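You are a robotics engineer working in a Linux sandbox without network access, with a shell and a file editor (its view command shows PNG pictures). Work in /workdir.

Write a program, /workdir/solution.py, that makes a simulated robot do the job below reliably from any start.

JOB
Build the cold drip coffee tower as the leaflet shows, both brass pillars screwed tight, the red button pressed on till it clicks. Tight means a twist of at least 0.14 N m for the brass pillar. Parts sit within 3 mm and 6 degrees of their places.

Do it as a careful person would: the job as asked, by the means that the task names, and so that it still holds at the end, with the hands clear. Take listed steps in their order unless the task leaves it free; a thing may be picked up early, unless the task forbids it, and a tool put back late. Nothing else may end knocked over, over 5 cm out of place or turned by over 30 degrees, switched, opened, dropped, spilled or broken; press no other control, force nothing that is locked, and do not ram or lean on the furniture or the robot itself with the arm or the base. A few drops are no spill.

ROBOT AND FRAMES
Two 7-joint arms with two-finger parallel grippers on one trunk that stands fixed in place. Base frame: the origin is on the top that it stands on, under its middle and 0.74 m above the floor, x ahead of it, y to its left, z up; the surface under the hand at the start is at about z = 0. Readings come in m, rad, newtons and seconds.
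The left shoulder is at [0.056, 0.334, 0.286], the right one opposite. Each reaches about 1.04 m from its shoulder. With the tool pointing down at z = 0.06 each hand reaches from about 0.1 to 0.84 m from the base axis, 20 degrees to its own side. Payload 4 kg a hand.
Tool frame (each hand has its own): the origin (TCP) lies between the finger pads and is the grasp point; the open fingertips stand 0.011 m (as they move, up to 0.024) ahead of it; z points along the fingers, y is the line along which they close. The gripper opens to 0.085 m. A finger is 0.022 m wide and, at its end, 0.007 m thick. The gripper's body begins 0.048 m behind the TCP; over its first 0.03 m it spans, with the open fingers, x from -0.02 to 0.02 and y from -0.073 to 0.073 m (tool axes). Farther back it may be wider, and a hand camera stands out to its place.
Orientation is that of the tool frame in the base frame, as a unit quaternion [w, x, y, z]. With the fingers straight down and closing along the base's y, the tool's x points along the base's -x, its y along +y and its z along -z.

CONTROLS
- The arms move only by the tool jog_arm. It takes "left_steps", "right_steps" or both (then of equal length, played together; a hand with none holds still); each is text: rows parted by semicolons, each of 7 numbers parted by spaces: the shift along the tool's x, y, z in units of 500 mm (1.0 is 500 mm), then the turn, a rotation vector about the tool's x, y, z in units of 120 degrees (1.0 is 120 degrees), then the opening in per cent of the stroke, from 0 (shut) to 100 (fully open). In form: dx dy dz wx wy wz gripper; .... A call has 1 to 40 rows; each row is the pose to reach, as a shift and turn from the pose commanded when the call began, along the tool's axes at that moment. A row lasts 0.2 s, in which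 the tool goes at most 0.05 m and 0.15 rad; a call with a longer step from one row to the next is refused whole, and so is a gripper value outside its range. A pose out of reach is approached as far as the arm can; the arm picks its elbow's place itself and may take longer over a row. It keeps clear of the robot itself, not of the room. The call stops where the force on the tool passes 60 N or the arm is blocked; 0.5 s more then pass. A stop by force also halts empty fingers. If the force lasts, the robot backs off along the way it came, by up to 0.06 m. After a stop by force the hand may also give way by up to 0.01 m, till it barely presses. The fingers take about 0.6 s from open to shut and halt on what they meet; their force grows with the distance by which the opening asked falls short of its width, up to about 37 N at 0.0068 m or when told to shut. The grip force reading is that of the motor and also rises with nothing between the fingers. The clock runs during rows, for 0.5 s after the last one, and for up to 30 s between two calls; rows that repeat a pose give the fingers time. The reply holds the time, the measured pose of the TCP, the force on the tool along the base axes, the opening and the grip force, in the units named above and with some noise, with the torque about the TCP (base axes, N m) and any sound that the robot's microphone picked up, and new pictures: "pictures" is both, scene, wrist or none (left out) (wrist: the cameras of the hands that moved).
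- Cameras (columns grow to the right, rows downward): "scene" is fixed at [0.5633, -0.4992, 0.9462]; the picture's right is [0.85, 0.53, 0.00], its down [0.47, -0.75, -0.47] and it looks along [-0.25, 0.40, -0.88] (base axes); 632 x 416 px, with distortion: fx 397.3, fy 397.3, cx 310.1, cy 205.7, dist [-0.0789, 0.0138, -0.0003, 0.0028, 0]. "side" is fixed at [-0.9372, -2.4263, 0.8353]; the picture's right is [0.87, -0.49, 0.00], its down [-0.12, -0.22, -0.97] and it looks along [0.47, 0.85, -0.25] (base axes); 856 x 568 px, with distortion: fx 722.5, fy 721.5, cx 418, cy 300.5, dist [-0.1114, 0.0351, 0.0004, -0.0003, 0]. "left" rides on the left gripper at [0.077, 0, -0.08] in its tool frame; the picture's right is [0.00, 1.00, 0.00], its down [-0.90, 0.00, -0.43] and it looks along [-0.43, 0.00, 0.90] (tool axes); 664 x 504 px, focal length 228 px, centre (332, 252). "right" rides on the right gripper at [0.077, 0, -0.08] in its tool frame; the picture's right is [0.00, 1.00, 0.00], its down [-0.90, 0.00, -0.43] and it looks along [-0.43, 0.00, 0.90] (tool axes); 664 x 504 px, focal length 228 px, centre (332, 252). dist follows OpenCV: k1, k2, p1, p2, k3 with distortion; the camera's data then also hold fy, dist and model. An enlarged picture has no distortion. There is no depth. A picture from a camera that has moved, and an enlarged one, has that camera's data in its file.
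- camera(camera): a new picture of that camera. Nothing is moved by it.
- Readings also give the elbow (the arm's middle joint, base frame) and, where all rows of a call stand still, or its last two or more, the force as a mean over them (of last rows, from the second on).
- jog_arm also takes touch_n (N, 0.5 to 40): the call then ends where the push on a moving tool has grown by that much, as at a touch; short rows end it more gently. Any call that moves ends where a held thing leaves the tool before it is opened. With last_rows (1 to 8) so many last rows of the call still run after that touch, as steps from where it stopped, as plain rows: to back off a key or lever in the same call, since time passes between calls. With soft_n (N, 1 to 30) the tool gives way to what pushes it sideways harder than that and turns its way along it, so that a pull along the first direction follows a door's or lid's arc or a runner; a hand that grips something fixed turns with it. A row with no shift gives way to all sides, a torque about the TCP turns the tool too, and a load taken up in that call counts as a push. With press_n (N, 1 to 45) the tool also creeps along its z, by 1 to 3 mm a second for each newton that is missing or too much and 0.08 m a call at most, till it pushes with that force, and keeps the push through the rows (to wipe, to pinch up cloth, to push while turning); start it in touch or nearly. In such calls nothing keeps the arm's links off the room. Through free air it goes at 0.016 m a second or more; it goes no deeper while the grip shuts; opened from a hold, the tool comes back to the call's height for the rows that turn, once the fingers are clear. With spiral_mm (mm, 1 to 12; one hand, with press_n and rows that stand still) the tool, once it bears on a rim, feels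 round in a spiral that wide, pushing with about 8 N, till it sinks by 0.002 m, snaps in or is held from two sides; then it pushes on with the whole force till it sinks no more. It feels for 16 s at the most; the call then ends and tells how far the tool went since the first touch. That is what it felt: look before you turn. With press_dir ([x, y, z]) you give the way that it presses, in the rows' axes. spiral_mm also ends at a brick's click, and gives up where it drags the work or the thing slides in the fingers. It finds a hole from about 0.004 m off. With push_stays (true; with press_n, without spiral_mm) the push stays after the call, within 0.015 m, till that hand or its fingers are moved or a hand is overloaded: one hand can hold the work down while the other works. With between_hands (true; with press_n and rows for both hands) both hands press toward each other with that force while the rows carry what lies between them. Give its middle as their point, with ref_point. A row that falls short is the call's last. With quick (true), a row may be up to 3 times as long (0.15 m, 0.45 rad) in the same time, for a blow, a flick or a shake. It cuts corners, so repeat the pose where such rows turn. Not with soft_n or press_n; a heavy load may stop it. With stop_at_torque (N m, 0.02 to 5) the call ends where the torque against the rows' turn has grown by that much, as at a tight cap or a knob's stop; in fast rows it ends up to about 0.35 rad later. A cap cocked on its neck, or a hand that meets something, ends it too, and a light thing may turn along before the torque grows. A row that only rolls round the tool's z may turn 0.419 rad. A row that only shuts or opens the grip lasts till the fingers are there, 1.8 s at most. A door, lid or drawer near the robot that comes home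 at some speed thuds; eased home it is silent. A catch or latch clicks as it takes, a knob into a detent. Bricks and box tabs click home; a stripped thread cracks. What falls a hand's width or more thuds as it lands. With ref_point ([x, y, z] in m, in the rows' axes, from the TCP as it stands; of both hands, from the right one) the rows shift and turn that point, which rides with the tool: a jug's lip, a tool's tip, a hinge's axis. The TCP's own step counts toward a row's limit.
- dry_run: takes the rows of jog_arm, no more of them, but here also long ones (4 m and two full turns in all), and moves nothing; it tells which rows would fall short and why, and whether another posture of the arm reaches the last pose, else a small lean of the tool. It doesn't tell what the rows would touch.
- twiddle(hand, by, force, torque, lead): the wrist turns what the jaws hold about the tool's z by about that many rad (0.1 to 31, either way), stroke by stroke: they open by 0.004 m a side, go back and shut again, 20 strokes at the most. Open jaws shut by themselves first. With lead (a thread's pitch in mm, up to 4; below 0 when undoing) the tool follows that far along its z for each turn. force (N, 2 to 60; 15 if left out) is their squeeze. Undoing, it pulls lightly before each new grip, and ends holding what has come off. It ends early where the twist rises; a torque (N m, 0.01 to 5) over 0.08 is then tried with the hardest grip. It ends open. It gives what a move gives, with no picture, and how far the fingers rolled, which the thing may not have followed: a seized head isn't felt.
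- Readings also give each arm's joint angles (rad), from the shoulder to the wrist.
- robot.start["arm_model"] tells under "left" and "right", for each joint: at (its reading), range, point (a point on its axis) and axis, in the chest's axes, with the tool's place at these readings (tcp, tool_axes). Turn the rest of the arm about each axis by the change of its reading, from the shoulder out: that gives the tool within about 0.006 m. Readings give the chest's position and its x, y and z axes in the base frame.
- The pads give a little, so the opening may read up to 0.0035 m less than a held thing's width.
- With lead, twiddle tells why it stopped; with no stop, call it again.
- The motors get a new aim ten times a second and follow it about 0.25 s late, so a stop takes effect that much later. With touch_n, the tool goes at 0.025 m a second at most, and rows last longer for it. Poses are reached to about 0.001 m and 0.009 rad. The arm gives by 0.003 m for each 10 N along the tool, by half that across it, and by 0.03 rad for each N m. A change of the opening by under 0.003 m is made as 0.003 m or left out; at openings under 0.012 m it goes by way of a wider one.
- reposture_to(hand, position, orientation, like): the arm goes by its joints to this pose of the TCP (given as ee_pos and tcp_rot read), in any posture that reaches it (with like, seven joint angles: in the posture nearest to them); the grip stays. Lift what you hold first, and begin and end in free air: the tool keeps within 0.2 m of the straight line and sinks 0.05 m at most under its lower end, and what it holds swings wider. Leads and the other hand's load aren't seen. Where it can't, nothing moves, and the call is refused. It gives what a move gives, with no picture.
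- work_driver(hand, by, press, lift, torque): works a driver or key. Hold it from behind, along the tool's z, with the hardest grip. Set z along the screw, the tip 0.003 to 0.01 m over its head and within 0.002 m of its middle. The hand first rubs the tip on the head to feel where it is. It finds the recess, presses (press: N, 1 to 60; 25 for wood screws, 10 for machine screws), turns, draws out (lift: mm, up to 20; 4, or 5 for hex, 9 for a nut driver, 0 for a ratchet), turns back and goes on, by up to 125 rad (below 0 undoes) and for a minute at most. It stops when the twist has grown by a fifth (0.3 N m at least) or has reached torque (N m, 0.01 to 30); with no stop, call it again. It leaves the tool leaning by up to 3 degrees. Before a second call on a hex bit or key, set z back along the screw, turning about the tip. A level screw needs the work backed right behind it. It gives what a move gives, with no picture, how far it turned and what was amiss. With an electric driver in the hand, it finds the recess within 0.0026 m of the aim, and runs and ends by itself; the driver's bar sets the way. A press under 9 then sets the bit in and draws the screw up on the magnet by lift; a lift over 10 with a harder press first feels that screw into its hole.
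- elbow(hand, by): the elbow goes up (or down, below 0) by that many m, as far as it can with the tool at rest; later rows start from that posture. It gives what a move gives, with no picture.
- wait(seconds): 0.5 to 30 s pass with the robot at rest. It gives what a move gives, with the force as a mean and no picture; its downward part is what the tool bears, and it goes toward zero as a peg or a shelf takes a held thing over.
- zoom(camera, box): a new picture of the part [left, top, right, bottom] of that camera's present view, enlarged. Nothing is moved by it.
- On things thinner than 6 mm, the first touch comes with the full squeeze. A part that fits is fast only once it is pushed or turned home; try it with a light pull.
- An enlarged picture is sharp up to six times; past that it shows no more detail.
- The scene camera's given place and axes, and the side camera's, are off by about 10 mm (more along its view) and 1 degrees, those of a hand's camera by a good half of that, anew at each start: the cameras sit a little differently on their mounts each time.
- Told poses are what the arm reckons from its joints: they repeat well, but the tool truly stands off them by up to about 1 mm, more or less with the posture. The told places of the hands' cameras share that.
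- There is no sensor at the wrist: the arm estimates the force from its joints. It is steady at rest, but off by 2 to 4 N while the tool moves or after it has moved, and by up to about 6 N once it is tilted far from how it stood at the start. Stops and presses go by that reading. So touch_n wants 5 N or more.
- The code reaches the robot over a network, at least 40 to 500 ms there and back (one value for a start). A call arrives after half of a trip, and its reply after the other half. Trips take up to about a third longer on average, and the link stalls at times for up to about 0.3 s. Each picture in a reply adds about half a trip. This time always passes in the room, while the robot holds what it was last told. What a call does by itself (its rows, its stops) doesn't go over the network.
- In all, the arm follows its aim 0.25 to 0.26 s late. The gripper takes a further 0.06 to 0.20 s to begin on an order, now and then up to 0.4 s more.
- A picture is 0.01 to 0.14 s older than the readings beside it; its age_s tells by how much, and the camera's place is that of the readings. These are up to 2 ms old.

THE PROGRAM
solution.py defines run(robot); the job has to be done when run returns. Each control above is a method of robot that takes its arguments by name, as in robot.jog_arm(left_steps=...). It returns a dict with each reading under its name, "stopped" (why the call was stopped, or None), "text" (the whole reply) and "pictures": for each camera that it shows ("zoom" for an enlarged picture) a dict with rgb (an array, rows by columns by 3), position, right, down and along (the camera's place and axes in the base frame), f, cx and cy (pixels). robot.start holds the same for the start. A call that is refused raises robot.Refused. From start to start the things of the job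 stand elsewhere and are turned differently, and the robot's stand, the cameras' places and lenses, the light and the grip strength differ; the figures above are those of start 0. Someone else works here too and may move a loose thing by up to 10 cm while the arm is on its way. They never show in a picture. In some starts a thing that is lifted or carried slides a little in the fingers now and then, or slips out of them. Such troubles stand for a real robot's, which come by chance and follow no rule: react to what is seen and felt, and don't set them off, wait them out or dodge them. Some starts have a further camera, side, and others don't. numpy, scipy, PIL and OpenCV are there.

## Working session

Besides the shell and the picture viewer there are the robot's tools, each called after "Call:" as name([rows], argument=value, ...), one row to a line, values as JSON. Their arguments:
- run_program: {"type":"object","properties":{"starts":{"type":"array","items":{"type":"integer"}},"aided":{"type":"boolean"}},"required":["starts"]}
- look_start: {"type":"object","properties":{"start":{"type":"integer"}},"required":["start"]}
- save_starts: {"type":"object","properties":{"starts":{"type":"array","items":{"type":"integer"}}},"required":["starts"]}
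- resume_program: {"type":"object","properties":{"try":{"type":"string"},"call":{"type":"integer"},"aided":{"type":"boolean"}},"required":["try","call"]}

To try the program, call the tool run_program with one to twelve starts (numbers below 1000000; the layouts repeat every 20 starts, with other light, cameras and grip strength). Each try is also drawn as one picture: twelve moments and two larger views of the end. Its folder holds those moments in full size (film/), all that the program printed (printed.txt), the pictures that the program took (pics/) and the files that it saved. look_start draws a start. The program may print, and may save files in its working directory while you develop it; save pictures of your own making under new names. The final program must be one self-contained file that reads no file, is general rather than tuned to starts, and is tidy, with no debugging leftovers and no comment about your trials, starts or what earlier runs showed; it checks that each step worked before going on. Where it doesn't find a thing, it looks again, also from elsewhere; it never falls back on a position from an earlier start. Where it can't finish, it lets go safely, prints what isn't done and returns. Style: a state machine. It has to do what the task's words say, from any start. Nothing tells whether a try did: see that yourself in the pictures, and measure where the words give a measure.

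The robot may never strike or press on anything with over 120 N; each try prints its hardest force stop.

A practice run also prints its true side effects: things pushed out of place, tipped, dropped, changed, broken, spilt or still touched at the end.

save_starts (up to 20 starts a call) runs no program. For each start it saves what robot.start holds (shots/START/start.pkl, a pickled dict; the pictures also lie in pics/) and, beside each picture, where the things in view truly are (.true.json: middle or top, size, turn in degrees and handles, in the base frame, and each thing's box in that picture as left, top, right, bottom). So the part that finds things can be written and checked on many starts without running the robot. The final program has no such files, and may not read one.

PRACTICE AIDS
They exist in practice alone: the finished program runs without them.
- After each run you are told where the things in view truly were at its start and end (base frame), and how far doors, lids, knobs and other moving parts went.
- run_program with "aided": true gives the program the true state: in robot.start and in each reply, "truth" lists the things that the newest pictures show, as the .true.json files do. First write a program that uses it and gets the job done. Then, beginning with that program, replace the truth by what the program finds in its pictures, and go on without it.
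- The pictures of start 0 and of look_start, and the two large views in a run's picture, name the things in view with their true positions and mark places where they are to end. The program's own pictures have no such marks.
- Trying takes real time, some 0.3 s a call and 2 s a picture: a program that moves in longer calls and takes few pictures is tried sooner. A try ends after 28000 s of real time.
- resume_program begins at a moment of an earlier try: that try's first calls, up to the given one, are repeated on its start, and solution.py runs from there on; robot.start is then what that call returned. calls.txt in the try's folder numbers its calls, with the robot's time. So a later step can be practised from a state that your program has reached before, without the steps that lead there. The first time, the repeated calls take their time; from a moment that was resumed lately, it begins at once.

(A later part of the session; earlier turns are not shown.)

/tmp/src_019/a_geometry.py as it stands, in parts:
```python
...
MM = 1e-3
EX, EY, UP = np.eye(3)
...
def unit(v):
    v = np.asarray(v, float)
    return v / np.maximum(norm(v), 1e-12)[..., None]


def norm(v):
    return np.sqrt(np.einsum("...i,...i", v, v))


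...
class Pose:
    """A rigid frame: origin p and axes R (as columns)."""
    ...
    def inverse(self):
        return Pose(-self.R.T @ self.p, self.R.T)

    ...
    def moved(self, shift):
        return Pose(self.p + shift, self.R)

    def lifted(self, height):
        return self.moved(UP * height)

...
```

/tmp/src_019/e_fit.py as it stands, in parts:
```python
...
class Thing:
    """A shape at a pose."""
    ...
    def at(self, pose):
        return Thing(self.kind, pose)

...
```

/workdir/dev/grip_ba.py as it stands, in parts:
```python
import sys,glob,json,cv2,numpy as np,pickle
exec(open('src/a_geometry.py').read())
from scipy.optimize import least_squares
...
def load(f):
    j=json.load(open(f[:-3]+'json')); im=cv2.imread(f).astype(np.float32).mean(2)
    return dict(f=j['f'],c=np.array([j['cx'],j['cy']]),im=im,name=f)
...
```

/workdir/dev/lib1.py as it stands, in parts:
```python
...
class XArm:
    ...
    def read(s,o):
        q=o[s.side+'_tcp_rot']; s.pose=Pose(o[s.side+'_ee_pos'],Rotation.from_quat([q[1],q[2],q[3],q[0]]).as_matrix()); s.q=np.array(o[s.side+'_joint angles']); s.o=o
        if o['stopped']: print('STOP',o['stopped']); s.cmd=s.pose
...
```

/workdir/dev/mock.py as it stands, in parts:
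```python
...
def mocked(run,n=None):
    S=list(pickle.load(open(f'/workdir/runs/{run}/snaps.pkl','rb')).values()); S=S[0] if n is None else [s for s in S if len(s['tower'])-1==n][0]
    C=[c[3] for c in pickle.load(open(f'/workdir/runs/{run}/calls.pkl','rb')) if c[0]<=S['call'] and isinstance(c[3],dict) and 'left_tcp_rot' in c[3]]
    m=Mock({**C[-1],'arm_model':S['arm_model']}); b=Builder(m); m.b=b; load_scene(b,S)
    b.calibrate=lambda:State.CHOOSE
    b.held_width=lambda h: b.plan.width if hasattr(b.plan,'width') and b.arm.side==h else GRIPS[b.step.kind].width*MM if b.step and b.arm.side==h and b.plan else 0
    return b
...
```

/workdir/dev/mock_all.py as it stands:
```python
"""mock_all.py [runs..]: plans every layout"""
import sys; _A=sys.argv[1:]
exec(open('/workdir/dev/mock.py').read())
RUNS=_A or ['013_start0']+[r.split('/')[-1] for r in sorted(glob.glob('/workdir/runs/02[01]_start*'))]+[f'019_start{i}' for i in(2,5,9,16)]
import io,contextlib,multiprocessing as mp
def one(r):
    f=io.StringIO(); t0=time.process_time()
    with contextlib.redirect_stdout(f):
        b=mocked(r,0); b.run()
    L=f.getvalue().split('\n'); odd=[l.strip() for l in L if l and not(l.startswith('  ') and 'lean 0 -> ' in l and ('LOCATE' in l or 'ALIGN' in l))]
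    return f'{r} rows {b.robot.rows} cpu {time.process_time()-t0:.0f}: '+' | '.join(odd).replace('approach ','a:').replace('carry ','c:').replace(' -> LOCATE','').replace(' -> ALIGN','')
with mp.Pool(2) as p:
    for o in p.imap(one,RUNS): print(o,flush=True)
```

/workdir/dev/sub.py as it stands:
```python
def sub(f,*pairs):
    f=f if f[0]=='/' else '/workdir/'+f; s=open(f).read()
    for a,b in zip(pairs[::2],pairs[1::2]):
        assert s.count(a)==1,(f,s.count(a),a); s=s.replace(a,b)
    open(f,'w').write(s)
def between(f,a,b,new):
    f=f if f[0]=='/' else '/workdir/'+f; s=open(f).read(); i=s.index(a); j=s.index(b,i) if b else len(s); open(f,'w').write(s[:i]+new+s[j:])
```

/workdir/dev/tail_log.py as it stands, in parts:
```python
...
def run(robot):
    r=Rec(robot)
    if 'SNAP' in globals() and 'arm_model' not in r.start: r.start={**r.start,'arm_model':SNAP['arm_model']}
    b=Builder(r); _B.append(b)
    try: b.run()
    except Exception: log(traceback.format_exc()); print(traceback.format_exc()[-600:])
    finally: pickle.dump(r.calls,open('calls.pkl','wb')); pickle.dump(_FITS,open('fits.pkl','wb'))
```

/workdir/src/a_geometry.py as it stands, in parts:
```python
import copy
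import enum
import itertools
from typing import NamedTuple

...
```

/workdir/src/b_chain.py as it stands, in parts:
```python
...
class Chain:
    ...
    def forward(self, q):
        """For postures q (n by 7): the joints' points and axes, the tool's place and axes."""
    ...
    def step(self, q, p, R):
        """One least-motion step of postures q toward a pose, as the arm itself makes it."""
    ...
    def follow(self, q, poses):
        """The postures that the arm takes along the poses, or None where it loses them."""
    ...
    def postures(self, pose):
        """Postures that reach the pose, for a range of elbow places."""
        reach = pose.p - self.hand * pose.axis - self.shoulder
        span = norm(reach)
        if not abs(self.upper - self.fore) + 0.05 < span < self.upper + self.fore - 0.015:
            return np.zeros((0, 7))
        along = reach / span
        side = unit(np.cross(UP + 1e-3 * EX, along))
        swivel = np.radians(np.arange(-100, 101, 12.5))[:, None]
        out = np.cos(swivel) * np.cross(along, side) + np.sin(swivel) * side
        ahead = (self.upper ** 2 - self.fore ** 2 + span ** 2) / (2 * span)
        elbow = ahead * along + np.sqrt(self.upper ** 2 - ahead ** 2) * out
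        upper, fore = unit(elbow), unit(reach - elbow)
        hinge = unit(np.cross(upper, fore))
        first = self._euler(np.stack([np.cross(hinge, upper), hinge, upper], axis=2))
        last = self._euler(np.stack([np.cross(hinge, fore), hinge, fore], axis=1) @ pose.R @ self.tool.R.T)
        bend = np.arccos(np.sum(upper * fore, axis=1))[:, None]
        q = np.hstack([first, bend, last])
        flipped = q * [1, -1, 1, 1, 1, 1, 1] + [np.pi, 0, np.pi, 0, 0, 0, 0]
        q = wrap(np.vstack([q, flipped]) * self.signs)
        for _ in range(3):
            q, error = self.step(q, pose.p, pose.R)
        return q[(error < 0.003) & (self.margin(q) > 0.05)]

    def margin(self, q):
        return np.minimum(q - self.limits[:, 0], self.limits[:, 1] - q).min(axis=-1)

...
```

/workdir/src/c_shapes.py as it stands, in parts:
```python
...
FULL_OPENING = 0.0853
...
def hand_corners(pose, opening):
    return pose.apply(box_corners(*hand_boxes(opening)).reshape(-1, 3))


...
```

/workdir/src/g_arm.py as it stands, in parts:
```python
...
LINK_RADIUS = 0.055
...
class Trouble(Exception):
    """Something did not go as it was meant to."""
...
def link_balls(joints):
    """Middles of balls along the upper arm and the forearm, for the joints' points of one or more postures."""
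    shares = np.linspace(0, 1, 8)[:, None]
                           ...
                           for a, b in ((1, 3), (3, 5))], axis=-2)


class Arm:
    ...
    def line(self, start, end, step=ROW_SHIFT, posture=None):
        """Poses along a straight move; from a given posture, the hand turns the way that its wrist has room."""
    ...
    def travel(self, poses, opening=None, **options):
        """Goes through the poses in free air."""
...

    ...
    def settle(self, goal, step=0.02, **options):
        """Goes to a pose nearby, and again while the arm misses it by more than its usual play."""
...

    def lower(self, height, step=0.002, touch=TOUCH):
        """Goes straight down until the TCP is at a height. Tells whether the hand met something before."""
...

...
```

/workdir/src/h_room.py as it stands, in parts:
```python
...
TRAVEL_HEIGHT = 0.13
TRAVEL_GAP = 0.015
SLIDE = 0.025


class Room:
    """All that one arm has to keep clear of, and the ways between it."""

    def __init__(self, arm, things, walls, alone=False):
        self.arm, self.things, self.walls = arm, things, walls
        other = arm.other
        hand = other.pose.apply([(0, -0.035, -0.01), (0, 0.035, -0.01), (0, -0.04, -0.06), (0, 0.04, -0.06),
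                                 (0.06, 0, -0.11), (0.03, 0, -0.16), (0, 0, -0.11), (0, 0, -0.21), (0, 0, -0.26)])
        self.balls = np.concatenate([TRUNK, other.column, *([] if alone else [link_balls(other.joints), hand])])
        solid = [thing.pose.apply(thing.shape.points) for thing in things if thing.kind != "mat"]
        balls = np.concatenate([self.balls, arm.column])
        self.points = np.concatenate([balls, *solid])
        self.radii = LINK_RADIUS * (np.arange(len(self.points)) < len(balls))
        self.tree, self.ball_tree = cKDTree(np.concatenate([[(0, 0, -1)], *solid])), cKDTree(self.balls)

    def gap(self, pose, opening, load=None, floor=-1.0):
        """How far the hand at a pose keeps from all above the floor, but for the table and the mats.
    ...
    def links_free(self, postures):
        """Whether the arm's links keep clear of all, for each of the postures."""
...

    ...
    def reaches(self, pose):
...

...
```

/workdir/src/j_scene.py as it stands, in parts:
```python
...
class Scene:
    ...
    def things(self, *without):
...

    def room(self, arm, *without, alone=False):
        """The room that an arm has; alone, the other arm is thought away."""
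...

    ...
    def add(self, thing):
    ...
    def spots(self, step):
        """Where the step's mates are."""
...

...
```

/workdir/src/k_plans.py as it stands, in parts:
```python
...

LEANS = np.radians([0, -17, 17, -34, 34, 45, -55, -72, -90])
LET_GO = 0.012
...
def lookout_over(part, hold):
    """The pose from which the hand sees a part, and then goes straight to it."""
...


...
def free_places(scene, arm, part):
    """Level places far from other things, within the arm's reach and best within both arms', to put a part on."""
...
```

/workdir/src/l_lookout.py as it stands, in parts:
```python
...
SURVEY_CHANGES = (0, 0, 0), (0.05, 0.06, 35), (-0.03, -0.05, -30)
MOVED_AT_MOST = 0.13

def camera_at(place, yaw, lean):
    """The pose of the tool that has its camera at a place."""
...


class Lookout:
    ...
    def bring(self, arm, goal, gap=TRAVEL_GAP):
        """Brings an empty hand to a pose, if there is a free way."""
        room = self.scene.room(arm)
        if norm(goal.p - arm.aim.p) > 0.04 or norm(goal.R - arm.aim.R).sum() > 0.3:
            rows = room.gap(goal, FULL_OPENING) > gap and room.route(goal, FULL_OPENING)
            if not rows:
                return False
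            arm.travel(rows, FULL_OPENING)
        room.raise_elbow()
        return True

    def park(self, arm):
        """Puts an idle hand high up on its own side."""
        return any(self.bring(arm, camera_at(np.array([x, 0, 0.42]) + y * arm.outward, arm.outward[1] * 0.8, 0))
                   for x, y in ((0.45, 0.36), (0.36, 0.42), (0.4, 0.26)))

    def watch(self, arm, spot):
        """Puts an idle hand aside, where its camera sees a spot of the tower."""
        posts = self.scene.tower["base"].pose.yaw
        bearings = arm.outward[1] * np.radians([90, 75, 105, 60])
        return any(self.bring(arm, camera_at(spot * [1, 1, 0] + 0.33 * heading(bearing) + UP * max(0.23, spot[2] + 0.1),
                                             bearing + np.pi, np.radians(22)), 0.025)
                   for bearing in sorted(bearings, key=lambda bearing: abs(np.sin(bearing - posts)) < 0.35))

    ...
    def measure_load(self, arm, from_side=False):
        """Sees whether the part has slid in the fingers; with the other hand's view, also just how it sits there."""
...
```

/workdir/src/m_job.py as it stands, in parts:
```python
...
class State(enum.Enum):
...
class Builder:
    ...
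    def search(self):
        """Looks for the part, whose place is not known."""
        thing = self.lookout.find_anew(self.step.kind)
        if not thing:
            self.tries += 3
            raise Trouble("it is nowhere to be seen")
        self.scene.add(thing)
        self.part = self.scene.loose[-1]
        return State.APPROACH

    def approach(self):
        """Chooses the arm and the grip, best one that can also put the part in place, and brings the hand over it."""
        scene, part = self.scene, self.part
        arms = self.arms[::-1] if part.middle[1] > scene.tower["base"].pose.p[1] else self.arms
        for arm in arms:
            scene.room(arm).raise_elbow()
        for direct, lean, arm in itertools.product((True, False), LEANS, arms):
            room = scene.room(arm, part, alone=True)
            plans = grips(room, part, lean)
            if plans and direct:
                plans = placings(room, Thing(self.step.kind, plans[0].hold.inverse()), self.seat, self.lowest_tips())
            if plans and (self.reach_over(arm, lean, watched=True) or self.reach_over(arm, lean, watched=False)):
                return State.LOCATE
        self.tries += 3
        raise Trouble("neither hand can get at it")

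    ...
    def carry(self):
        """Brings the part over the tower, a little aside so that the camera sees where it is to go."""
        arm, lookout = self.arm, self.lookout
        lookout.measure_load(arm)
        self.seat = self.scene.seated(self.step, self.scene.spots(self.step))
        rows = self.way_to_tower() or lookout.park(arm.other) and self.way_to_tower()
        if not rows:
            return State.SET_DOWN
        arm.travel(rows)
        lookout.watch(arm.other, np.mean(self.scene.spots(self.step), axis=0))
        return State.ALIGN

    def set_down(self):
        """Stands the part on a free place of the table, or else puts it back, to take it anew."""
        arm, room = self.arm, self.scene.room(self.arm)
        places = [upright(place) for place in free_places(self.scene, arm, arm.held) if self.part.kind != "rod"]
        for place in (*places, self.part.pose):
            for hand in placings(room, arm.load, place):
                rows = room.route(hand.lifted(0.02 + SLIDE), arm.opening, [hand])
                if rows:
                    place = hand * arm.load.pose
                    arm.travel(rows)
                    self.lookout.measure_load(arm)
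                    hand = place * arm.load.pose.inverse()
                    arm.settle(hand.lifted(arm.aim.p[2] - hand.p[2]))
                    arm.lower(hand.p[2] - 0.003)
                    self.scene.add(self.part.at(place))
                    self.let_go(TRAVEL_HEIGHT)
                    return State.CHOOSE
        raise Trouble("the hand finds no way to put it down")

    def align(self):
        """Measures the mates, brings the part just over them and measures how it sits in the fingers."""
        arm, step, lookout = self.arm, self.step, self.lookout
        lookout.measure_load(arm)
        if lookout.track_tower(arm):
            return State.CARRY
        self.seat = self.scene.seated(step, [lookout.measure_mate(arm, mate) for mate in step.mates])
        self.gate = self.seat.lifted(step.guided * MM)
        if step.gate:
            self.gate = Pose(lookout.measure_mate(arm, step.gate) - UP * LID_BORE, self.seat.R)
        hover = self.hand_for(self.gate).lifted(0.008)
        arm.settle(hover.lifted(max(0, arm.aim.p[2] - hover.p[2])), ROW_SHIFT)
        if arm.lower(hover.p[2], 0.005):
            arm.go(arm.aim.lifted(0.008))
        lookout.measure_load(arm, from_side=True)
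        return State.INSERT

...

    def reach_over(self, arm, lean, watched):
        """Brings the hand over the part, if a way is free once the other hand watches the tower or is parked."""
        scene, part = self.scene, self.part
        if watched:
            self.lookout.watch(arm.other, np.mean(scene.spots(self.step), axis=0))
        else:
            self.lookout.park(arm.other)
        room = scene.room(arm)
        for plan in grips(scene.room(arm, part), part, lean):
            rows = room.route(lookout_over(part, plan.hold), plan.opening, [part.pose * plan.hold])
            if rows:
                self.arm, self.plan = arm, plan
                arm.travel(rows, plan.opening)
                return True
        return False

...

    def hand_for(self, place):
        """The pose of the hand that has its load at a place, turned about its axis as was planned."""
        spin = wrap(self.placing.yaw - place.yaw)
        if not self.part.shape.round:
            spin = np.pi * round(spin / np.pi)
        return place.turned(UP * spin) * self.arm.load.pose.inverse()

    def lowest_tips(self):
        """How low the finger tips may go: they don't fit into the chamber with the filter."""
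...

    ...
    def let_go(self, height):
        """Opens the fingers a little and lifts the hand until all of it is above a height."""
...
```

```bash
cd /workdir; python3 - <<'E'
import pickle
S=pickle.load(open('runs/013_start0/snaps.pkl','rb')); am=pickle.load(open('shots/0/start.pkl','rb'))['arm_model']
for s in S.values(): s['arm_model']=am
pickle.dump(S,open('runs/013_start0/snaps.pkl','wb')); print([len(s['tower']) for s in S.values()])
E
OMP_NUM_THREADS=1 OPENBLAS_NUM_THREADS=1 timeout 570 python3 dev/mock_all.py | cut -c1-900
```

```text
[1, 2, 3]
013_start0 rows 1269 cpu 50: a:tank left yaw 80 lean 17 [4.9s] | c:tank left yaw 140 lean 17 [1.0s] | The tower is built.
020_start41 rows 2195 cpu 103: a:coaster left yaw -110 lean 17 [6.8s] | c:coaster left yaw -110 lean 17 -> SET_DOWN [0.7s] | set_down coaster left yaw -120 lean 17 -> CHOOSE [0.7s] | a:lower deck right yaw -93 lean 17 [0.7s] | c:lower deck right yaw -93 lean 17 -> SET_DOWN [0.3s] | lower deck, set_down: the hand finds no way to put it down | recover lower deck right yaw -93 lean 17 -> CARRY [0.0s] | c:lower deck right yaw -93 lean 17 -> SET_DOWN [0.3s] | lower deck, set_down: the hand finds no way to put it down | recover lower deck right yaw -93 lean 17 -> CARRY [0.0s] | c:lower deck right yaw -60 lean 17 [0.1s] | a:chamber right yaw -20 lean 55 [7.6s] | c:chamber right yaw -20 lean 55 -> SET_DOWN [0.5s] | set_down chamber right yaw -70 lean 55 -> CHOOSE [0.4s] | a:tank right yaw -30 lean 34 [0.7s] | c:tank right yaw -30 lean 34 -> SET_DOWN [11.3s] | set_down tank right yaw 60 lean 34 -
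020_start43 rows 1294 cpu 41: a:carafe left yaw 147 lean 32 [14.4s] | c:carafe left yaw 147 lean 32 -> SET_DOWN [0.6s] | set_down carafe left yaw -152 lean 17 -> CHOOSE [0.3s] | a:tank right yaw 132 lean 14 [1.0s] | The tower is built.
020_start44 rows 1313 cpu 35: a:lower deck left yaw 90 lean 17 [0.3s] | c:lower deck left yaw 20 lean 17 [0.1s] | a:chamber right yaw 80 lean 55 [6.7s] | c:chamber right yaw -70 lean 55 [0.2s] | a:tank right yaw 140 lean 17 [1.9s] | c:tank right yaw 140 lean 17 [0.3s] | The tower is built.
020_start46 rows 1290 cpu 46: c:chamber left yaw -170 lean 0 -> SET_DOWN [2.0s] | chamber, set_down: the hand finds no way to put it down | recover chamber left yaw -170 lean 0 -> CARRY [0.0s] | c:chamber left yaw -170 lean 0 -> SET_DOWN [1.7s] | chamber, set_down: the hand finds no way to put it down | recover chamber left yaw -170 lean 0 -> CARRY [0.0s] | a:second finial left yaw 70 lean 17 [4.1s] | c:second finial left yaw 30 lean 17 [0.3s] | a:tank right yaw 70 lean 17 [0.9s] | c:tank right yaw 150 lean 17 [0.3s] | a:lid right yaw 78 lean 12 [1.2s] | The tower is built.
020_start47 rows 1213 cpu 53: a:spreader right yaw 93 lean 14 [1.1s] | a:first finial right yaw -20 lean 17 [18.0s] | c:first finial right yaw -90 lean 17 [0.4s] | a:tank left yaw 90 lean 17 [9.7s] | c:tank left yaw 150 lean 17 [1.2s] | The tower is built.
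020_start48 rows 1576 cpu 120: a:chamber right yaw 50 lean 17 [6.3s] | c:chamber right yaw 50 lean 17 -> SET_DOWN [0.8s] | set_down chamber right yaw 70 lean 17 -> CHOOSE [0.2s] | a:seat left yaw 80 lean 17 [2.0s] | c:seat left yaw 80 lean 17 -> SET_DOWN [6.8s] | seat, set_down: the hand finds no way to put it down | recover seat left yaw 80 lean 17 -> CARRY [0.0s] | c:seat left yaw 80 lean 17 -> SET_DOWN [6.0s] | seat, set_down: the hand finds no way to put it down | recover seat left yaw 80 lean 17 -> CARRY [0.0s] | c:seat left yaw -150 lean 17 [2.8s] | a:tank right yaw -20 lean 17 [3.4s] | c:tank right yaw -30 lean 17 [0.3s] | a:button left yaw -70 lean 17 [13.0s] | c:button left yaw -10 lean 17 [0.4s] | The tower is built.
020_start50 rows 1878 cpu 80: a:coaster left yaw -120 lean 17 [23.7s] | c:coaster left yaw -120 lean 17 -> SET_DOWN [0.7s] | set_down coaster left yaw -130 lean 17 -> CHOOSE [0.4s] | a:lower deck left yaw -83 lean 17 [0.7s] | c:lower deck left yaw 155 lean 17 [0.1s] | a:seat right yaw 90 lean 17 [13.2s] | c:seat right yaw -130 lean 17 [0.5s] | The tower is built.
020_start51 rows 1281 cpu 33: a:chamber right yaw 100 lean 55 [6.9s] | c:chamber right yaw -80 lean 55 [0.2s] | a:first finial left yaw 0 lean 17 [2.0s] | c:first finial left yaw -140 lean 17 [0.4s] | The tower is built.
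021_start52 rows 1136 cpu 33: a:tank right yaw 50 lean 9 [0.8s] | c:tank right yaw 139 lean 17 [0.4s] | a:button right yaw -90 lean 17 [1.6s] | c:button right yaw -50 lean 17 [0.3s] | The tower is built.
021_start53 rows 1491 cpu 56: a:carafe right yaw -40 lean 17 [11.7s] | c:carafe right yaw -40 lean 17 -> SET_DOWN [0.7s] | set_down carafe right yaw -50 lean 17 -> CHOOSE [0.2s] | a:collar right yaw 113 lean 24 [1.4s] | c:collar right yaw -120 lean 17 [0.4s] | a:second finial right yaw -30 lean 17 [4.6s] | c:second finial right yaw 10 lean 17 [1.7s] | a:tank left yaw 49 lean 13 [2.0s] | c:tank left yaw 49 lean 13 -> SET_DOWN [1.6s] | tank, set_down: the hand finds no way to put it down | recover tank left yaw 49 lean 13 -> CARRY [0.0s] | c:tank left yaw 49 lean 13 -> SET_DOWN [1.4s] | tank, set_down: the hand finds no way to put it down | recover tank left yaw 49 lean 13 -> CARRY [0.0s] | c:tank left yaw 90 lean 17 [0.3s] | The tower is built.
021_start54 rows 1161 cpu 37: a:tank right yaw 110 lean 17 [6.2s] | c:tank right yaw 140 lean 17 [0.3s] | The tower is built.
021_start55 rows 1099 cpu 69: a:second finial left yaw -50 lean 17 [0.9s] | c:second finial left yaw -50 lean 17 -> SET_DOWN [8.1s] | second finial, set_down: the hand finds no way to put it down | recover second finial left yaw -50 lean 17 -> CARRY [0.0s] | c:second finial left yaw -100 lean 17 [0.3s] | The tower is built.
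021_start57 rows 1630 cpu 57: a:chamber left yaw 90 lean 17 [8.2s] | c:chamber left yaw 90 lean 17 -> SET_DOWN [0.7s] | chamber, set_down: the hand finds no way to put it down | recover chamber left yaw 90 lean 17 -> CARRY [0.0s] | c:chamber left yaw 90 lean 17 -> SET_DOWN [0.7s] | chamber, set_down: the hand finds no way to put it down | recover chamber left yaw 90 lean 17 -> CARRY [0.0s] | c:chamber left yaw 90 lean 17 -> SET_DOWN [0.7s] | set_down chamber left yaw 30 lean 17 -> CHOOSE [0.3s] | a:second finial left yaw -40 lean 17 [1.2s] | c:second finial left yaw -130 lean 17 [0.3s] | a:seat right yaw -50 lean 34 [1.8s] | c:seat right yaw -100 lean 34 [0.9s] | The tower is built.
021_start58 rows 1496 cpu 60: a:carafe left yaw 60 lean 17 [6.8s] | c:carafe left yaw 60 lean 17 -> SET_DOWN [0.6s] | carafe, set_down: the hand finds no way to put it down | recover carafe left yaw 60 lean 17 -> CARRY [0.0s] | c:carafe left yaw 60 lean 17 -> SET_DOWN [0.6s] | carafe, set_down: the hand finds no way to put it down | recover carafe left yaw 60 lean 17 -> CARRY [0.0s] | c:carafe left yaw 60 lean 17 -> SET_DOWN [0.6s] | set_down carafe left yaw 50 lean 17 -> CHOOSE [0.3s] | a:collar right yaw 80 lean 17 [8.6s] | c:collar right yaw 170 lean 17 [0.3s] | The tower is built.
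021_start59 rows 1290 cpu 38: a:chamber left yaw 120 lean 17 [9.0s] | c:chamber left yaw 120 lean 17 -> SET_DOWN [0.7s] | set_down chamber left yaw 160 lean 17 -> CHOOSE [0.4s] | a:lid right yaw 126 lean 14 [1.1s] | The tower is built.
```

```bash
cd /workdir; cat > dev/why.py <<'E'
"""why.py RUN STEP : reasons of route failures in that step"""
import sys,collections; _A=sys.argv[1:]
exec(open('/workdir/dev/mock.py').read())
C=collections.Counter(); VERBOSE=0
def follows(self,posture,poses):
    Q=self.arm.chain.follow(posture,poses); tag=f'{self.arm.side[0]} {np.round(poses[0].p,2)}->{np.round(poses[-1].p,2)}'
    if Q is None: C[tag,'lost']+=1; return None
    m=self.arm.chain.margin(Q)
    if not(m.min()>min(.06,self.arm.chain.margin(posture)-.01) and m[-1]>.06):
        q=Q[np.argmin(m)]; L=self.arm.chain.limits; C[tag,'J%d'%(1+np.argmin(np.minimum(q-L[:,0],L[:,1]-q)))]+=1; return None
    f=self.links_free(Q)
    if not f.all():
        links=link_balls(self.arm.chain.forward(Q[~f][:1])[0])[:,2:]
        g=[self.tree.query(links)[0],(self.walls-links[...,:2]).min(axis=2),links[...,2],self.ball_tree.query(links)[0]-LINK_RADIUS]
        k=np.argmin([x.min() for x in g]); C[tag,['things','wall','table','robot'][k]+str(np.round(self.balls[self.ball_tree.query(links)[1][0,np.argmin(g[3])]],2) if k==3 else '')]+=1; return None
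    return Q[-1]
Room.follows=follows; _r=Room._rows
def rows(self,*a):
    o=_r(self,*a)
    if o: C['rows ok','']+=1
    return o
Room._rows=rows; _g=grips; _p=placings
def grips(room,part,lean): o=_g(room,part,lean); C[f'grips {room.arm.side} {np.degrees(lean):.0f} n={len(o)}','']+=1; return o
def placings(room,*a): o=_p(room,*a); C[f'placings {room.arm.side} n={len(o)}','']+=1; return o
b=mocked(_A[0],0)
for name in('approach','carry','set_down'):
    def f(name=name):
        C.clear(); q=[a.posture for a in b.arms]
        try: return getattr(Builder,name)(b)
        finally:
            if b.step.name==_A[1]:
                print(name,b.arm.side,np.round(b.part.middle,2),'q',np.round(q[b.arm.side=='left'],1)); print('   '+'; '.join(f'{k[0]} {k[1]} x{n}' for k,n in (list(C.items()) if len(C)<14 else C.most_common(14))))
                if name!='approach' and len(_A)<3: sys.exit()
    setattr(b,name,f)
b.run()
E
export OMP_NUM_THREADS=1 OPENBLAS_NUM_THREADS=1; (python3 dev/why.py 013_start0 tank; python3 dev/why.py 020_start46 chamber; python3 dev/why.py 021_start58 carafe) > /tmp/a.txt & (python3 dev/why.py 021_start54 tank;  python3 dev/why.py 020_start50 coaster; python3 dev/why.py 021_start55 'second finial') > /tmp/b.txt; wait; cat /tmp/a.txt /tmp/b.txt | sed 's/  */ /g'; python3 -c "
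import pickle;print(pickle.load(open('shots/0/start.pkl','rb'))['arm_model']['left']['range'])"
```

```text
approach left [ 0.21 -0.33 0.02] q [ 0.2 0.4 0.4 1.8 -0.4 1.3 -0.7]
 rows ok x77; l [0.4 0.23 0.36]->[ 0.22 -0.29 0.36] robot[ 0.28 -0.28 0.64] x4; l [0.35 0.2 0.36]->[ 0.22 -0.29 0.36] robot[ 0.28 -0.28 0.64] x4; l [0.35 0.2 0.26]->[ 0.23 -0.3 0.26] robot[ 0.35 -0.27 0.6 ] x4; l [0.35 0.2 0.36]->[ 0.23 -0.3 0.36] robot[ 0.31 -0.28 0.62] x4; l [0.35 0.2 0.41]->[ 0.23 -0.3 0.41] robot[ 0.28 -0.28 0.64] x4; l [0.35 0.2 0.46]->[ 0.23 -0.3 0.46] lost x4; l [0.41 0.24 0.23]->[ 0.24 -0.31 0.16] robot[ 0.45 -0.21 0.45] x4; l [0.36 0.2 0.23]->[ 0.24 -0.31 0.16] robot[ 0.45 -0.21 0.45] x4; l [0.41 0.24 0.24]->[ 0.24 -0.31 0.2 ] robot[ 0.45 -0.21 0.45] x4; l [0.41 0.24 0.26]->[ 0.24 -0.31 0.26] robot[ 0.39 -0.26 0.58] x4; l [0.36 0.2 0.26]->[ 0.24 -0.31 0.26] robot[ 0.39 -0.26 0.58] x4; l [0.41 0.24 0.36]->[ 0.24 -0.31 0.36] lost x4; l [0.36 0.2 0.36]->[ 0.24 -0.31 0.36] lost x4
carry left [ 0.21 -0.33 0.02] q [ 1.2 0.9 -0.2 1.3 0.1 0.7 0.4]
 placings left n=24 x1; rows ok x57; l [ 0.22 -0.29 0.42]->[0.28 0.12 0.42] lost x1; l [ 0.21 -0.29 0.42]->[0.27 0.11 0.42] lost x1; l [ 0.22 -0.29 0.42]->[0.29 0.12 0.42] lost x1; l [ 0.21 -0.29 0.42]->[0.26 0.11 0.42] lost x1; l [ 0.22 -0.29 0.42]->[0.3 0.12 0.42] lost x1
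approach left [ 0.28 -0.25 0.03] q [ 0.4 -0. -0.5 2.1 -0. 1. -1.4]
 grips right 0 n=0 x1; grips left 0 n=24 x2; placings left n=24 x1; rows ok x3; grips left 0 n=0 x1; r [ 0.29 -0.13 0.19]->[ 0.5 -0.42 0.34] J7 x1; r [ 0.36 -0.23 0.34]->[ 0.5 -0.42 0.34] J1 x2; r [ 0.29 -0.13 0.21]->[ 0.5 -0.42 0.34] J1 x1
carry left [ 0.28 -0.25 0.03] q [ 1. 1. -0.5 1.1 0.4 1.2 -1.6]
 placings left n=24 x2; l [ 0.28 -0.25 0.12]->[ 0.28 -0.25 0.17] robot[ 0.17 -0.29 0.56] x96; l [ 0.28 -0.25 0.12]->[ 0.28 -0.25 0.22] robot[ 0.17 -0.29 0.56] x96; l [ 0.28 -0.25 0.13]->[ 0.28 -0.25 0.27] robot[ 0.17 -0.29 0.56] x96; l [ 0.28 -0.25 0.13]->[ 0.28 -0.25 0.32] robot[ 0.17 -0.29 0.56] x96; l [ 0.28 -0.25 0.13]->[ 0.28 -0.25 0.37] J4 x96; l [ 0.28 -0.25 0.13]->[ 0.28 -0.25 0.42] lost x96
approach left [ 0.2 -0.34 0.03] q [ 0.7 0.3 -0.2 2. 0.1 0.8 -0.6]
 r [ 0.36 -0.23 0.34]->[ 0.5 -0.42 0.34] J1 x6; rows ok x6; placings left n=0 x6; grips left 0 n=0 x4; placings right n=0 x4; r [ 0.31 -0.18 0.19]->[ 0.5 -0.42 0.34] J7 x3; r [ 0.31 -0.18 0.21]->[ 0.5 -0.42 0.34] J1 x3; grips right 0 n=0 x2; grips left 0 n=24 x2; grips right -17 n=0 x2; grips left -17 n=23 x2; placings left n=22 x1; grips right 17 n=0 x1; grips left 17 n=23 x1
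carry left [ 0.2 -0.34 0.03] q [ 1. 1.1 -0.6 1.1 0.4 0.9 0.6]
 placings left n=0 x2
approach right [ 0.19 -0.17 0.02] q [-1.9 -0.4 -2.8 1.3 -0.2 1.4 0.3]
 rows ok x51; r [ 0.21 -0.18 0.13]->[ 0.19 -0.17 0.04] J7 x48; r [ 0.5 -0.42 0.38]->[ 0.5 -0.42 0.46] J1 x20; r [ 0.21 -0.17 0.13]->[ 0.19 -0.17 0.04] J7 x19; l [0.27 0.31 0.26]->[ 0.19 -0.17 0.26] robot[ 0.18 -0.29 0.56] x11; l [0.27 0.31 0.31]->[ 0.19 -0.17 0.31] robot[ 0.2 -0.28 0.62] x11; l [0.27 0.31 0.36]->[ 0.19 -0.17 0.36] robot[ 0.22 -0.28 0.67] x11; l [0.27 0.31 0.41]->[ 0.19 -0.17 0.41] robot[ 0.22 -0.28 0.67] x11; l [0.27 0.31 0.46]->[ 0.19 -0.17 0.46] J6 x11; l [0.27 0.31 0.24]->[ 0.19 -0.17 0.2 ] robot[ 0.18 -0.29 0.56] x10; l [0.35 0.2 0.26]->[ 0.19 -0.17 0.26] robot[ 0.18 -0.29 0.56] x9; l [0.35 0.2 0.31]->[ 0.19 -0.17 0.31] robot[ 0.2 -0.28 0.62] x9; l [0.35 0.2 0.36]->[ 0.19 -0.17 0.36] robot[ 0.22 -0.28 0.67] x9; l [0.35 0.2 0.41]->[ 0.19 -0.17 0.41] robot[ 0.22 -0.28 0.67] x9
carry right [ 0.19 -0.17 0.02] q [-1.4 -0.5 -2.4 2.4 -0.2 0.6 -2. ]
 placings right n=24 x1; rows ok x1
approach left [0.25 0.17 0.02] q [-0.4 -0.4 -0.4 2.1 -0.3 1.4 2. ]
 l [0.25 0.17 0.12]->[0.25 0.17 0.04] J4 x962; l [0.5 0.42 0.37]->[0.5 0.42 0.41] J6 x96; l [0.5 0.42 0.38]->[0.5 0.42 0.46] J6 x96; l [0.25 0.17 0.27]->[0.25 0.17 0.16] lost x18; l [0.25 0.17 0.37]->[0.25 0.17 0.16] lost x18; l [0.25 0.17 0.22]->[0.25 0.17 0.16] lost x16; l [0.25 0.17 0.32]->[0.25 0.17 0.16] lost x16; l [0.25 0.17 0.42]->[0.25 0.17 0.16] lost x14; rows ok x10; l [0.21 0.24 0.31]->[0.25 0.17 0.2 ] robot[-0.15 0. 0.6 ] x8; l [0.21 0.24 0.31]->[0.25 0.17 0.26] robot[-0.15 0. 0.6 ] x8; l [0.21 0.24 0.31]->[0.25 0.17 0.31] robot[-0.15 0. 0.6 ] x8; l [0.21 0.24 0.36]->[0.25 0.17 0.36] robot[-0.15 0. 0.6 ] x8; l [0.21 0.24 0.46]->[0.25 0.17 0.46] J6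 x8
carry left [0.25 0.17 0.02] q [-1.8 -0.5 -2.6 2.4 0.1 0.5 -2. ]
 placings left n=0 x2; rows ok x1
approach left [0.68 0.34 0.01] q [ 0.9 0.2 0.1 1.8 -0. 1.1 -1.5]
 grips left 0 n=0 x1; grips right 0 n=0 x1; grips left -17 n=0 x1; grips right -17 n=0 x1; grips left 17 n=2 x2; placings left n=24 x1; rows ok x3
carry left [0.68 0.34 0.01] q [ 0.1 0.9 0.5 1.4 -0.8 0.9 -1.6]
 placings left n=24 x2; rows ok x577; l [0.68 0.34 0.11]->[0.68 0.34 0.46] J6 x96
[[-3.05433, 3.05433], [-2.19911, 2.19911], [-3.05433, 3.05433], [0.03491, 2.53073], [-3.05433, 3.05433], [-2.04204, 2.04204], [-3.05433, 3.05433]]
```

View /workdir/start0/pics/000_side.png

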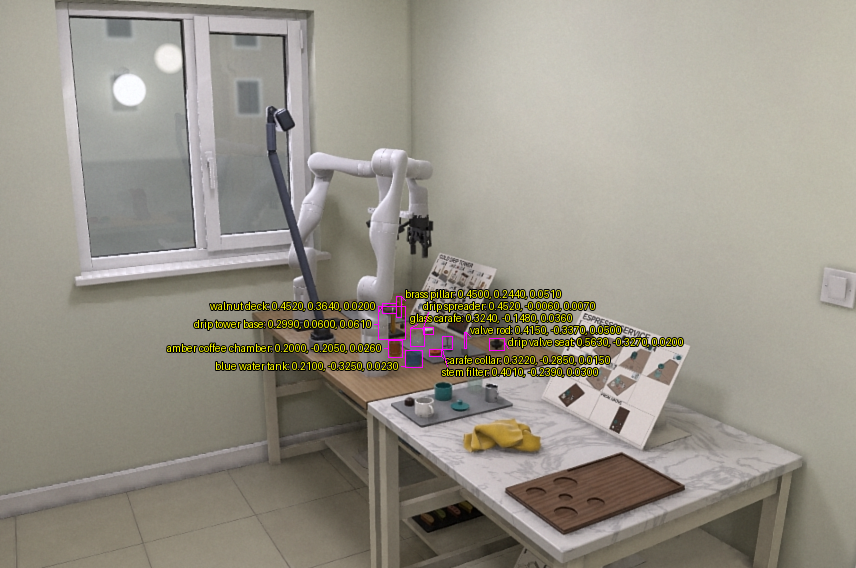

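```bash
cd /workdir; cat > /tmp/e3.py <<'E'
exec(open('/workdir/dev/sub.py').read())
sub('src/h_room.py','''SLIDE = 0.025

''','''SLIDE = 0.025
JOINT_MARGIN = 0.04
HUBS = (0.38, 0.2), (0.45, 0.0), (0.47, 0.33)


class Way(NamedTuple):
    """Rows that the arm can follow, with the pose and the posture in which they leave it."""
    rows: list
    pose: Pose
    posture: np.ndarray

''','''self.tree, self.ball_tree = cKDTree(np.concatenate([[(0, 0, -1)], *solid])), cKDTree(self.balls)
''','''self.tree, self.ball_tree = cKDTree(np.concatenate([[(0, 0, -1)], *solid])), cKDTree(self.balls)
        self._departures = {}
''')
between('src/h_room.py','    def follows',None,'''    def extend(self, way, end, opening=None, least=0.0):
        """The way, led on straight to a pose; None unless the arm has room for that, and an opened hand a least gap."""
        if way is None or norm(end.p - way.pose.p) + norm(end.R - way.pose.R).sum() < 1e-6:
            return way
        chain, leg = self.arm.chain, self.arm.line(way.pose, end, 0.04, way.posture)
        postures = chain.follow(way.posture, leg)
        if postures is None or chain.margin(postures).min() < min(JOINT_MARGIN, chain.margin(way.posture) - 0.005):
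            return None
        if not self.links_free(postures)[2 * (not way.rows):].all():
            return None
        if opening is not None and any(self.gap(pose, opening, self.arm.load) <= least for pose in leg):
            return None
        return Way([*way.rows, *way.rows[-1:], *leg], end, postures[-1])

    def least_gap(self, pose, opening):
        """The gap to keep near a pose: the usual one, or what the pose itself leaves."""
        return min(TRAVEL_GAP, self.gap(pose, opening, self.arm.load) - MM)

    def travel_height(self, pose):
        """The height at which the hand, turned as at a pose, and its load pass over all loose things."""
        load = self.arm.load
        return TRAVEL_HEIGHT + max(0.025, pose.p[2] - load.at(pose * load.pose).bottom if load else 0)

    def departures(self, opening, detour):
        """The ways up from where the hand is, the lowest first; with a detour, they lead on to an open place."""
        if (opening, detour) not in self._departures:
            arm, start = self.arm, self.arm.aim
            least, low = self.least_gap(start, opening), self.travel_height(start)
            heights = dict.fromkeys(max(height, start.p[2]) for height in (*np.arange(low, 0.46, 0.05), low - 0.025))
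            ways = [self.extend(Way([], start, arm.posture), start.lifted(height - start.p[2]), opening, least)
                    for height in heights]
            ways = list(filter(None, ways))
            if detour:
                hubs = [Pose(x * EX + y * arm.outward + UP * z, start.R) for z in (low + 0.04, low + 0.16) for x, y in HUBS]
                ways = [next(filter(None, (self.extend(way, hub, opening, least) for way in ways)), None) for hub in hubs]
            self._departures[opening, detour] = list(filter(None, ways))
        return self._departures[opening, detour]

    def route(self, goals):
        """The first of the goals to which a way is free, by its number, and the rows that lead there; or None.

        A goal is a pose, the hand's opening on the way, and the poses to which the arm has to go on from there.
        """
        goals = [(i, *goal) for i, goal in enumerate(goals)]
        for first, detour in itertools.product(range(0, len(goals), 6), (False, True)):
            for i, goal, opening, onward in goals[first:first + 6]:
                least = self.least_gap(goal, opening)
                for way in self.departures(opening, detour):
                    if detour:
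                        way = self.extend(way, Pose(way.pose.p, goal.R), opening, TRAVEL_GAP)
                    height = way and max(way.pose.p[2] * (not detour or way.pose.p[2] > 0.25), self.travel_height(goal))
                    for pose in (goal.lifted(max(0, height - goal.p[2])), goal) if way else ():
                        way = self.extend(way, pose, opening, min(least, self.least_gap(self.arm.aim, opening)))
                    if functools.reduce(self.extend, onward, way):
                        return i, way.rows or [goal]
        return None
''')
sub('src/a_geometry.py','import enum\n','import enum\nimport functools\n')
sub('src/l_lookout.py','''            rows = room.gap(goal, FULL_OPENING) > gap and room.route(goal, FULL_OPENING)
            if not rows:
                return False
            arm.travel(rows, FULL_OPENING)
''','''            found = room.gap(goal, FULL_OPENING) > gap and room.reaches(goal) and room.route([(goal, FULL_OPENING, ())])
            if not found:
                return False
            arm.travel(found[1], FULL_OPENING)
''')
between('src/l_lookout.py','    def park','    def watch','''    def park(self, arm, spot=None):
        """Puts an idle hand high up on its own side, if need be as far as can be from a spot."""
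        places = [x * EX + y * arm.outward + 0.42 * UP for x, y in PARKING]
        if spot is not None:
            places.sort(key=lambda place: -norm((np.linspace(arm.chain.shoulder, place, 6)[2:] - spot)[:, :2]).min())
        return any(self.bring(arm, camera_at(place, arm.outward[1] * yaw, 0)) for place in places for yaw in (0.8, -0.8))

''')
sub('src/l_lookout.py','MOVED_AT_MOST =','PARKING = (0.45, 0.36), (0.36, 0.42), (0.45, 0.22), (0.17, 0.62)\nMOVED_AT_MOST =')
sub('src/k_plans.py','LEANS = np.radians([0, -17, 17, -34, 34, 45, -55, -72, -90])','LEANS = np.radians([0, -8, 8, -17, 17, -32, 32, 45, -55, -72, -90])')
between('src/m_job.py','        for direct, lean, arm in','        self.tries += 3\n        raise Trouble("neither','''        for lean, direct in sorted(itertools.product(LEANS, (True, False)), key=lambda way: abs(way[0]) - 0.7 * way[1]):
            for arm in arms:
                if self.can_take(arm, lean, direct) and self.reach_over(arm, lean):
                    return State.LOCATE
''')
between('src/m_job.py','    def reach_over','    def hand_for','''    def can_take(self, arm, lean, direct):
        """Whether the hand, leaning so, could take the part and then put it in its place, or else on the table."""
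        room = self.scene.room(arm, self.part, alone=True)
        plans = grips(room, self.part, lean)
        if not plans:
            return False
        load = Thing(self.step.kind, plans[0].hold.inverse())
        places = [self.seat] if direct else map(upright, free_places(self.scene, arm, self.part)[:2])
        return (any(placings(room, load, place, direct * self.lowest_tips()) for place in places)
                and self.way_to_part(arm, plans, alone=True))

    def reach_over(self, arm, lean):
        """Brings the hand over the part, if a way is free once the other hand watches the tower or is parked."""
        scene, lookout = self.scene, self.lookout
        for make_way, spot in ((lookout.watch, np.mean(scene.spots(self.step), axis=0)), (lookout.park, self.part.middle)):
            make_way(arm.other, spot)
            plans = grips(scene.room(arm, self.part), self.part, lean)
            found = self.way_to_part(arm, plans)
            if found:
                self.arm, self.plan = arm, plans[found[0]]
                arm.travel(found[1], self.plan.opening)
                return True
        return False

    def way_to_part(self, arm, plans, alone=False):
        goals = [(lookout_over(self.part, hold), opening, [self.part.pose * hold]) for hold, opening in plans]
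        return self.scene.room(arm, alone=alone).route(goals)

    def way_to_tower(self):
        """Chooses how the hand is to stand at the part's place. Returns the rows that lead near it, if any do."""
        arm, room, goals = self.arm, self.scene.room(self.arm), []
        for hand in placings(room, arm.load, self.seat, self.lowest_tips()):
            over = hand.lifted(self.scene.top + 0.01 + SLIDE - min(self.seat.p[2], hand_corners(hand, 0)[:, 2].min()))
            ahead, beside = unit(np.cross(over.R[:, 1], UP)), over.R[:, 1]
            plain = self.part.shape.round and over.R[2, 0] < 0.85
            asides = [0.06 * ahead] if plain else [0.03 * ahead + side * beside for side in (0.06, -0.06)]
            goals += [(over.moved(aside), arm.opening, [over, hand]) for aside in asides
                      if room.gap(over.moved(aside), arm.opening, arm.load) > 0.008]
        found = room.route(goals)
        if found:
            self.placing = goals[found[0]][2][-1] * arm.load.pose
        return found and found[1]

''')
between('src/m_job.py','        for place in (*places, self.part.pose):','    def align','''        for place in (*places, self.part.pose):
            hands = placings(room, arm.load, place)
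            found = room.route([(hand.lifted(0.02 + SLIDE), arm.opening, [hand]) for hand in hands])
            if found:
                place = hands[found[0]] * arm.load.pose
                arm.travel(found[1])
                self.lookout.measure_load(arm)
                hand = place * arm.load.pose.inverse()
                arm.settle(hand.lifted(arm.aim.p[2] - hand.p[2]))
                arm.lower(hand.p[2] - 0.003)
                self.scene.add(self.part.at(place))
                self.let_go(TRAVEL_HEIGHT)
                return State.CHOOSE
        raise Trouble("the hand finds no way to put it down")

''')
sub('src/m_job.py','lookout.park(arm.other) and self.way_to_tower()','lookout.park(arm.other, arm.pose.p) and self.way_to_tower()')
sub('src/b_chain.py','(self.margin(q) > 0.05)]','(self.margin(q) > 0.06)]')
E
python3 /tmp/e3.py; export OMP_NUM_THREADS=1 OPENBLAS_NUM_THREADS=1; sed -i "s/ + *\[f'019_start{i}' for i in(2,5,9,16)\]/+[f'019_start{i}' for i in(2,5,9,16)]/; s/\.replace(' -> ALIGN','')/.replace(' -> ALIGN','').replace(' yaw ',' y').replace(' lean ',' L').replace(' left',' l').replace(' right',' r').replace('The tower is built.','OK')/" dev/mock_all.py; timeout 575 python3 dev/mock_all.py | cut -c1-700
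```

```text
013_start0 rows 1260 cpu 62: a:tank l y80 L8 [12.0s] | c:tank l y140 L8 [0.6s] | OK
020_start41 rows 1507 cpu 49: a:coaster l y-60 L8 [4.6s] | c:coaster l y120 L8 [0.6s] | a:lower deck r y-93 L8 [0.8s] | c:lower deck r y-60 L8 [0.1s] | a:tank r y120 L32 [4.8s] | c:tank r y-30 L32 [2.9s] | a:lid l y-168 L18 [1.8s] | c:lid l y-168 L18 -> SET_DOWN [0.9s] | lid, set_down: the hand finds no way to put it down | recover lid l y-168 L18 -> CARRY [0.0s] | c:lid l y-118 L32 [0.4s] | OK
020_start43 rows 1180 cpu 35: a:carafe l y168 L16 [1.7s] | a:tank r y-138 L14 [4.3s] | OK
020_start44 rows 1608 cpu 49: a:lower deck l y90 L8 [0.3s] | c:lower deck l y20 L8 [0.2s] | a:chamber r y80 L55 [17.0s] | c:chamber r y-70 L55 [0.3s] | OK
020_start46 rows 1185 cpu 38: a:second finial l y-20 L8 [5.0s] | c:second finial l y-120 L8 [0.5s] | a:tank r y60 L8 [0.8s] | c:tank r y150 L8 [0.4s] | a:lid r y78 L12 [1.3s] | OK
020_start47 rows 1197 cpu 55: a:spreader r y93 L14 [1.2s] | a:first finial r y-10 L8 [19.6s] | c:first finial r y-70 L8 [0.5s] | OK
020_start48 rows 1373 cpu 50: a:coaster l y-100 L8 [2.7s] | c:coaster l y180 L8 [0.5s] | a:chamber r y50 L8 [1.0s] | c:chamber r y180 L8 [0.9s] | a:tank l y-20 L17 [14.6s] | c:tank l y20 L17 [0.4s] | OK
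020_start50 rows 1380 cpu 52: OK
020_start51 rows 1249 cpu 41: a:first finial r y-110 L8 [7.7s] | c:first finial r y-130 L8 [0.6s] | OK
021_start52 rows 1172 cpu 32: a:tank r y40 L8 [0.8s] | c:tank r y159 L8 [0.3s] | a:button r y-100 L8 [1.6s] | c:button r y-50 L8 [0.3s] | OK
021_start53 rows 1354 cpu 37: a:carafe r y170 L8 [3.6s] | c:carafe r y-90 L8 [0.4s] | a:collar r y-161 L16 [1.5s] | c:collar r y-90 L8 [0.4s] | MOCK: cannot follow l None | second pillar, align: the l arm stopped: mock | recover second pillar l y170 L0 -> CARRY [0.0s] | a:tank l y49 L13 [3.9s] | c:tank l y49 L13 -> SET_DOWN [0.6s] | tank, set_down: the hand finds no way to put it down | recover tank l y49 L13 -> CARRY [0.0s] | c:tank l y130 L17 [0.3s] | OK
021_start54 rows 1199 cpu 33: OK
021_start55 rows 1118 cpu 38: a:second finial l y-50 L17 [1.3s] | c:second finial l y-50 L17 -> SET_DOWN [0.9s] | second finial, set_down: the hand finds no way to put it down | recover second finial l y-50 L17 -> CARRY [0.0s] | c:second finial l y-100 L17 [0.4s] | OK
021_start57 rows 1595 cpu 39: a:chamber l y90 L8 [2.6s] | c:chamber l y90 L8 -> SET_DOWN [0.9s] | chamber, set_down: the hand finds no way to put it down | recover chamber l y90 L8 -> CARRY [0.0s] | c:chamber l y90 L8 -> SET_DOWN [0.9s] | chamber, set_down: the hand finds no way to put it down | recover chamber l y90 L8 -> CARRY [0.0s] | c:chamber l y120 L8 [0.4s] | a:second finial l y0 L8 [1.2s] | c:second finial l y-120 L8 [0.4s] | a:seat r y-70 L32 [3.6s] | c:seat r y-100 L32 [0.8s] | OK
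021_start58 rows 1206 cpu 29: a:carafe l y60 L8 [4.6s] | c:carafe l y140 L8 [0.4s] | OK
021_start59 rows 1241 cpu 36: a:chamber l y90 L8 [2.9s] | c:chamber l y90 L8 -> SET_DOWN [0.8s] | chamber, set_down: the hand finds no way to put it down | recover chamber l y90 L8 -> CARRY [0.0s] | c:chamber l y90 L8 -> SET_DOWN [0.8s] | chamber, set_down: the hand finds no way to put it down | recover chamber l y90 L8 -> CARRY [0.0s] | c:chamber l y120 L8 [0.4s] | a:lid r y136 L14 [1.0s] | OK
019_start2 rows 1955 cpu 40: a:lower deck r y-89 L17 [0.7s] | c:lower deck r y1 L17 [0.2s] | a:second finial r y-60 L17 [4.5s] | c:second finial r y-60 L17 -> SET_DOWN [0.7s] | second finial, set_down: the hand finds no way to put it down | recover second finial r y-60 L17 -> CARRY [0.0s] | c:second finial r y-60 L17 -> SET_DOWN [0.7s] | second finial, set_down: the hand finds no way to put it down | recover second finial r y-60 L17 -> CARRY [0.0s] | c:second finial r y-90 L17 [0.5s] | a:tank l y0 L8 [2.5s] | c:tank l y10 L8 [0.3s] | a:lid r y61 L11 [1.1s] | OK
019_start5 rows 1217 cpu 30: a:carafe r y148 L15 [1.8s] | a:chamber l y110 L8 [1.2s] | c:chamber l y110 L8 -> SET_DOWN [0.9s] | set_down chamber l y-120 L8 -> CHOOSE [0.4s] | OK
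019_start9 rows 1087 cpu 29: a:lid r y91 L13 [0.9s] | OK
019_start16 rows 1129 cpu 28: OK
```

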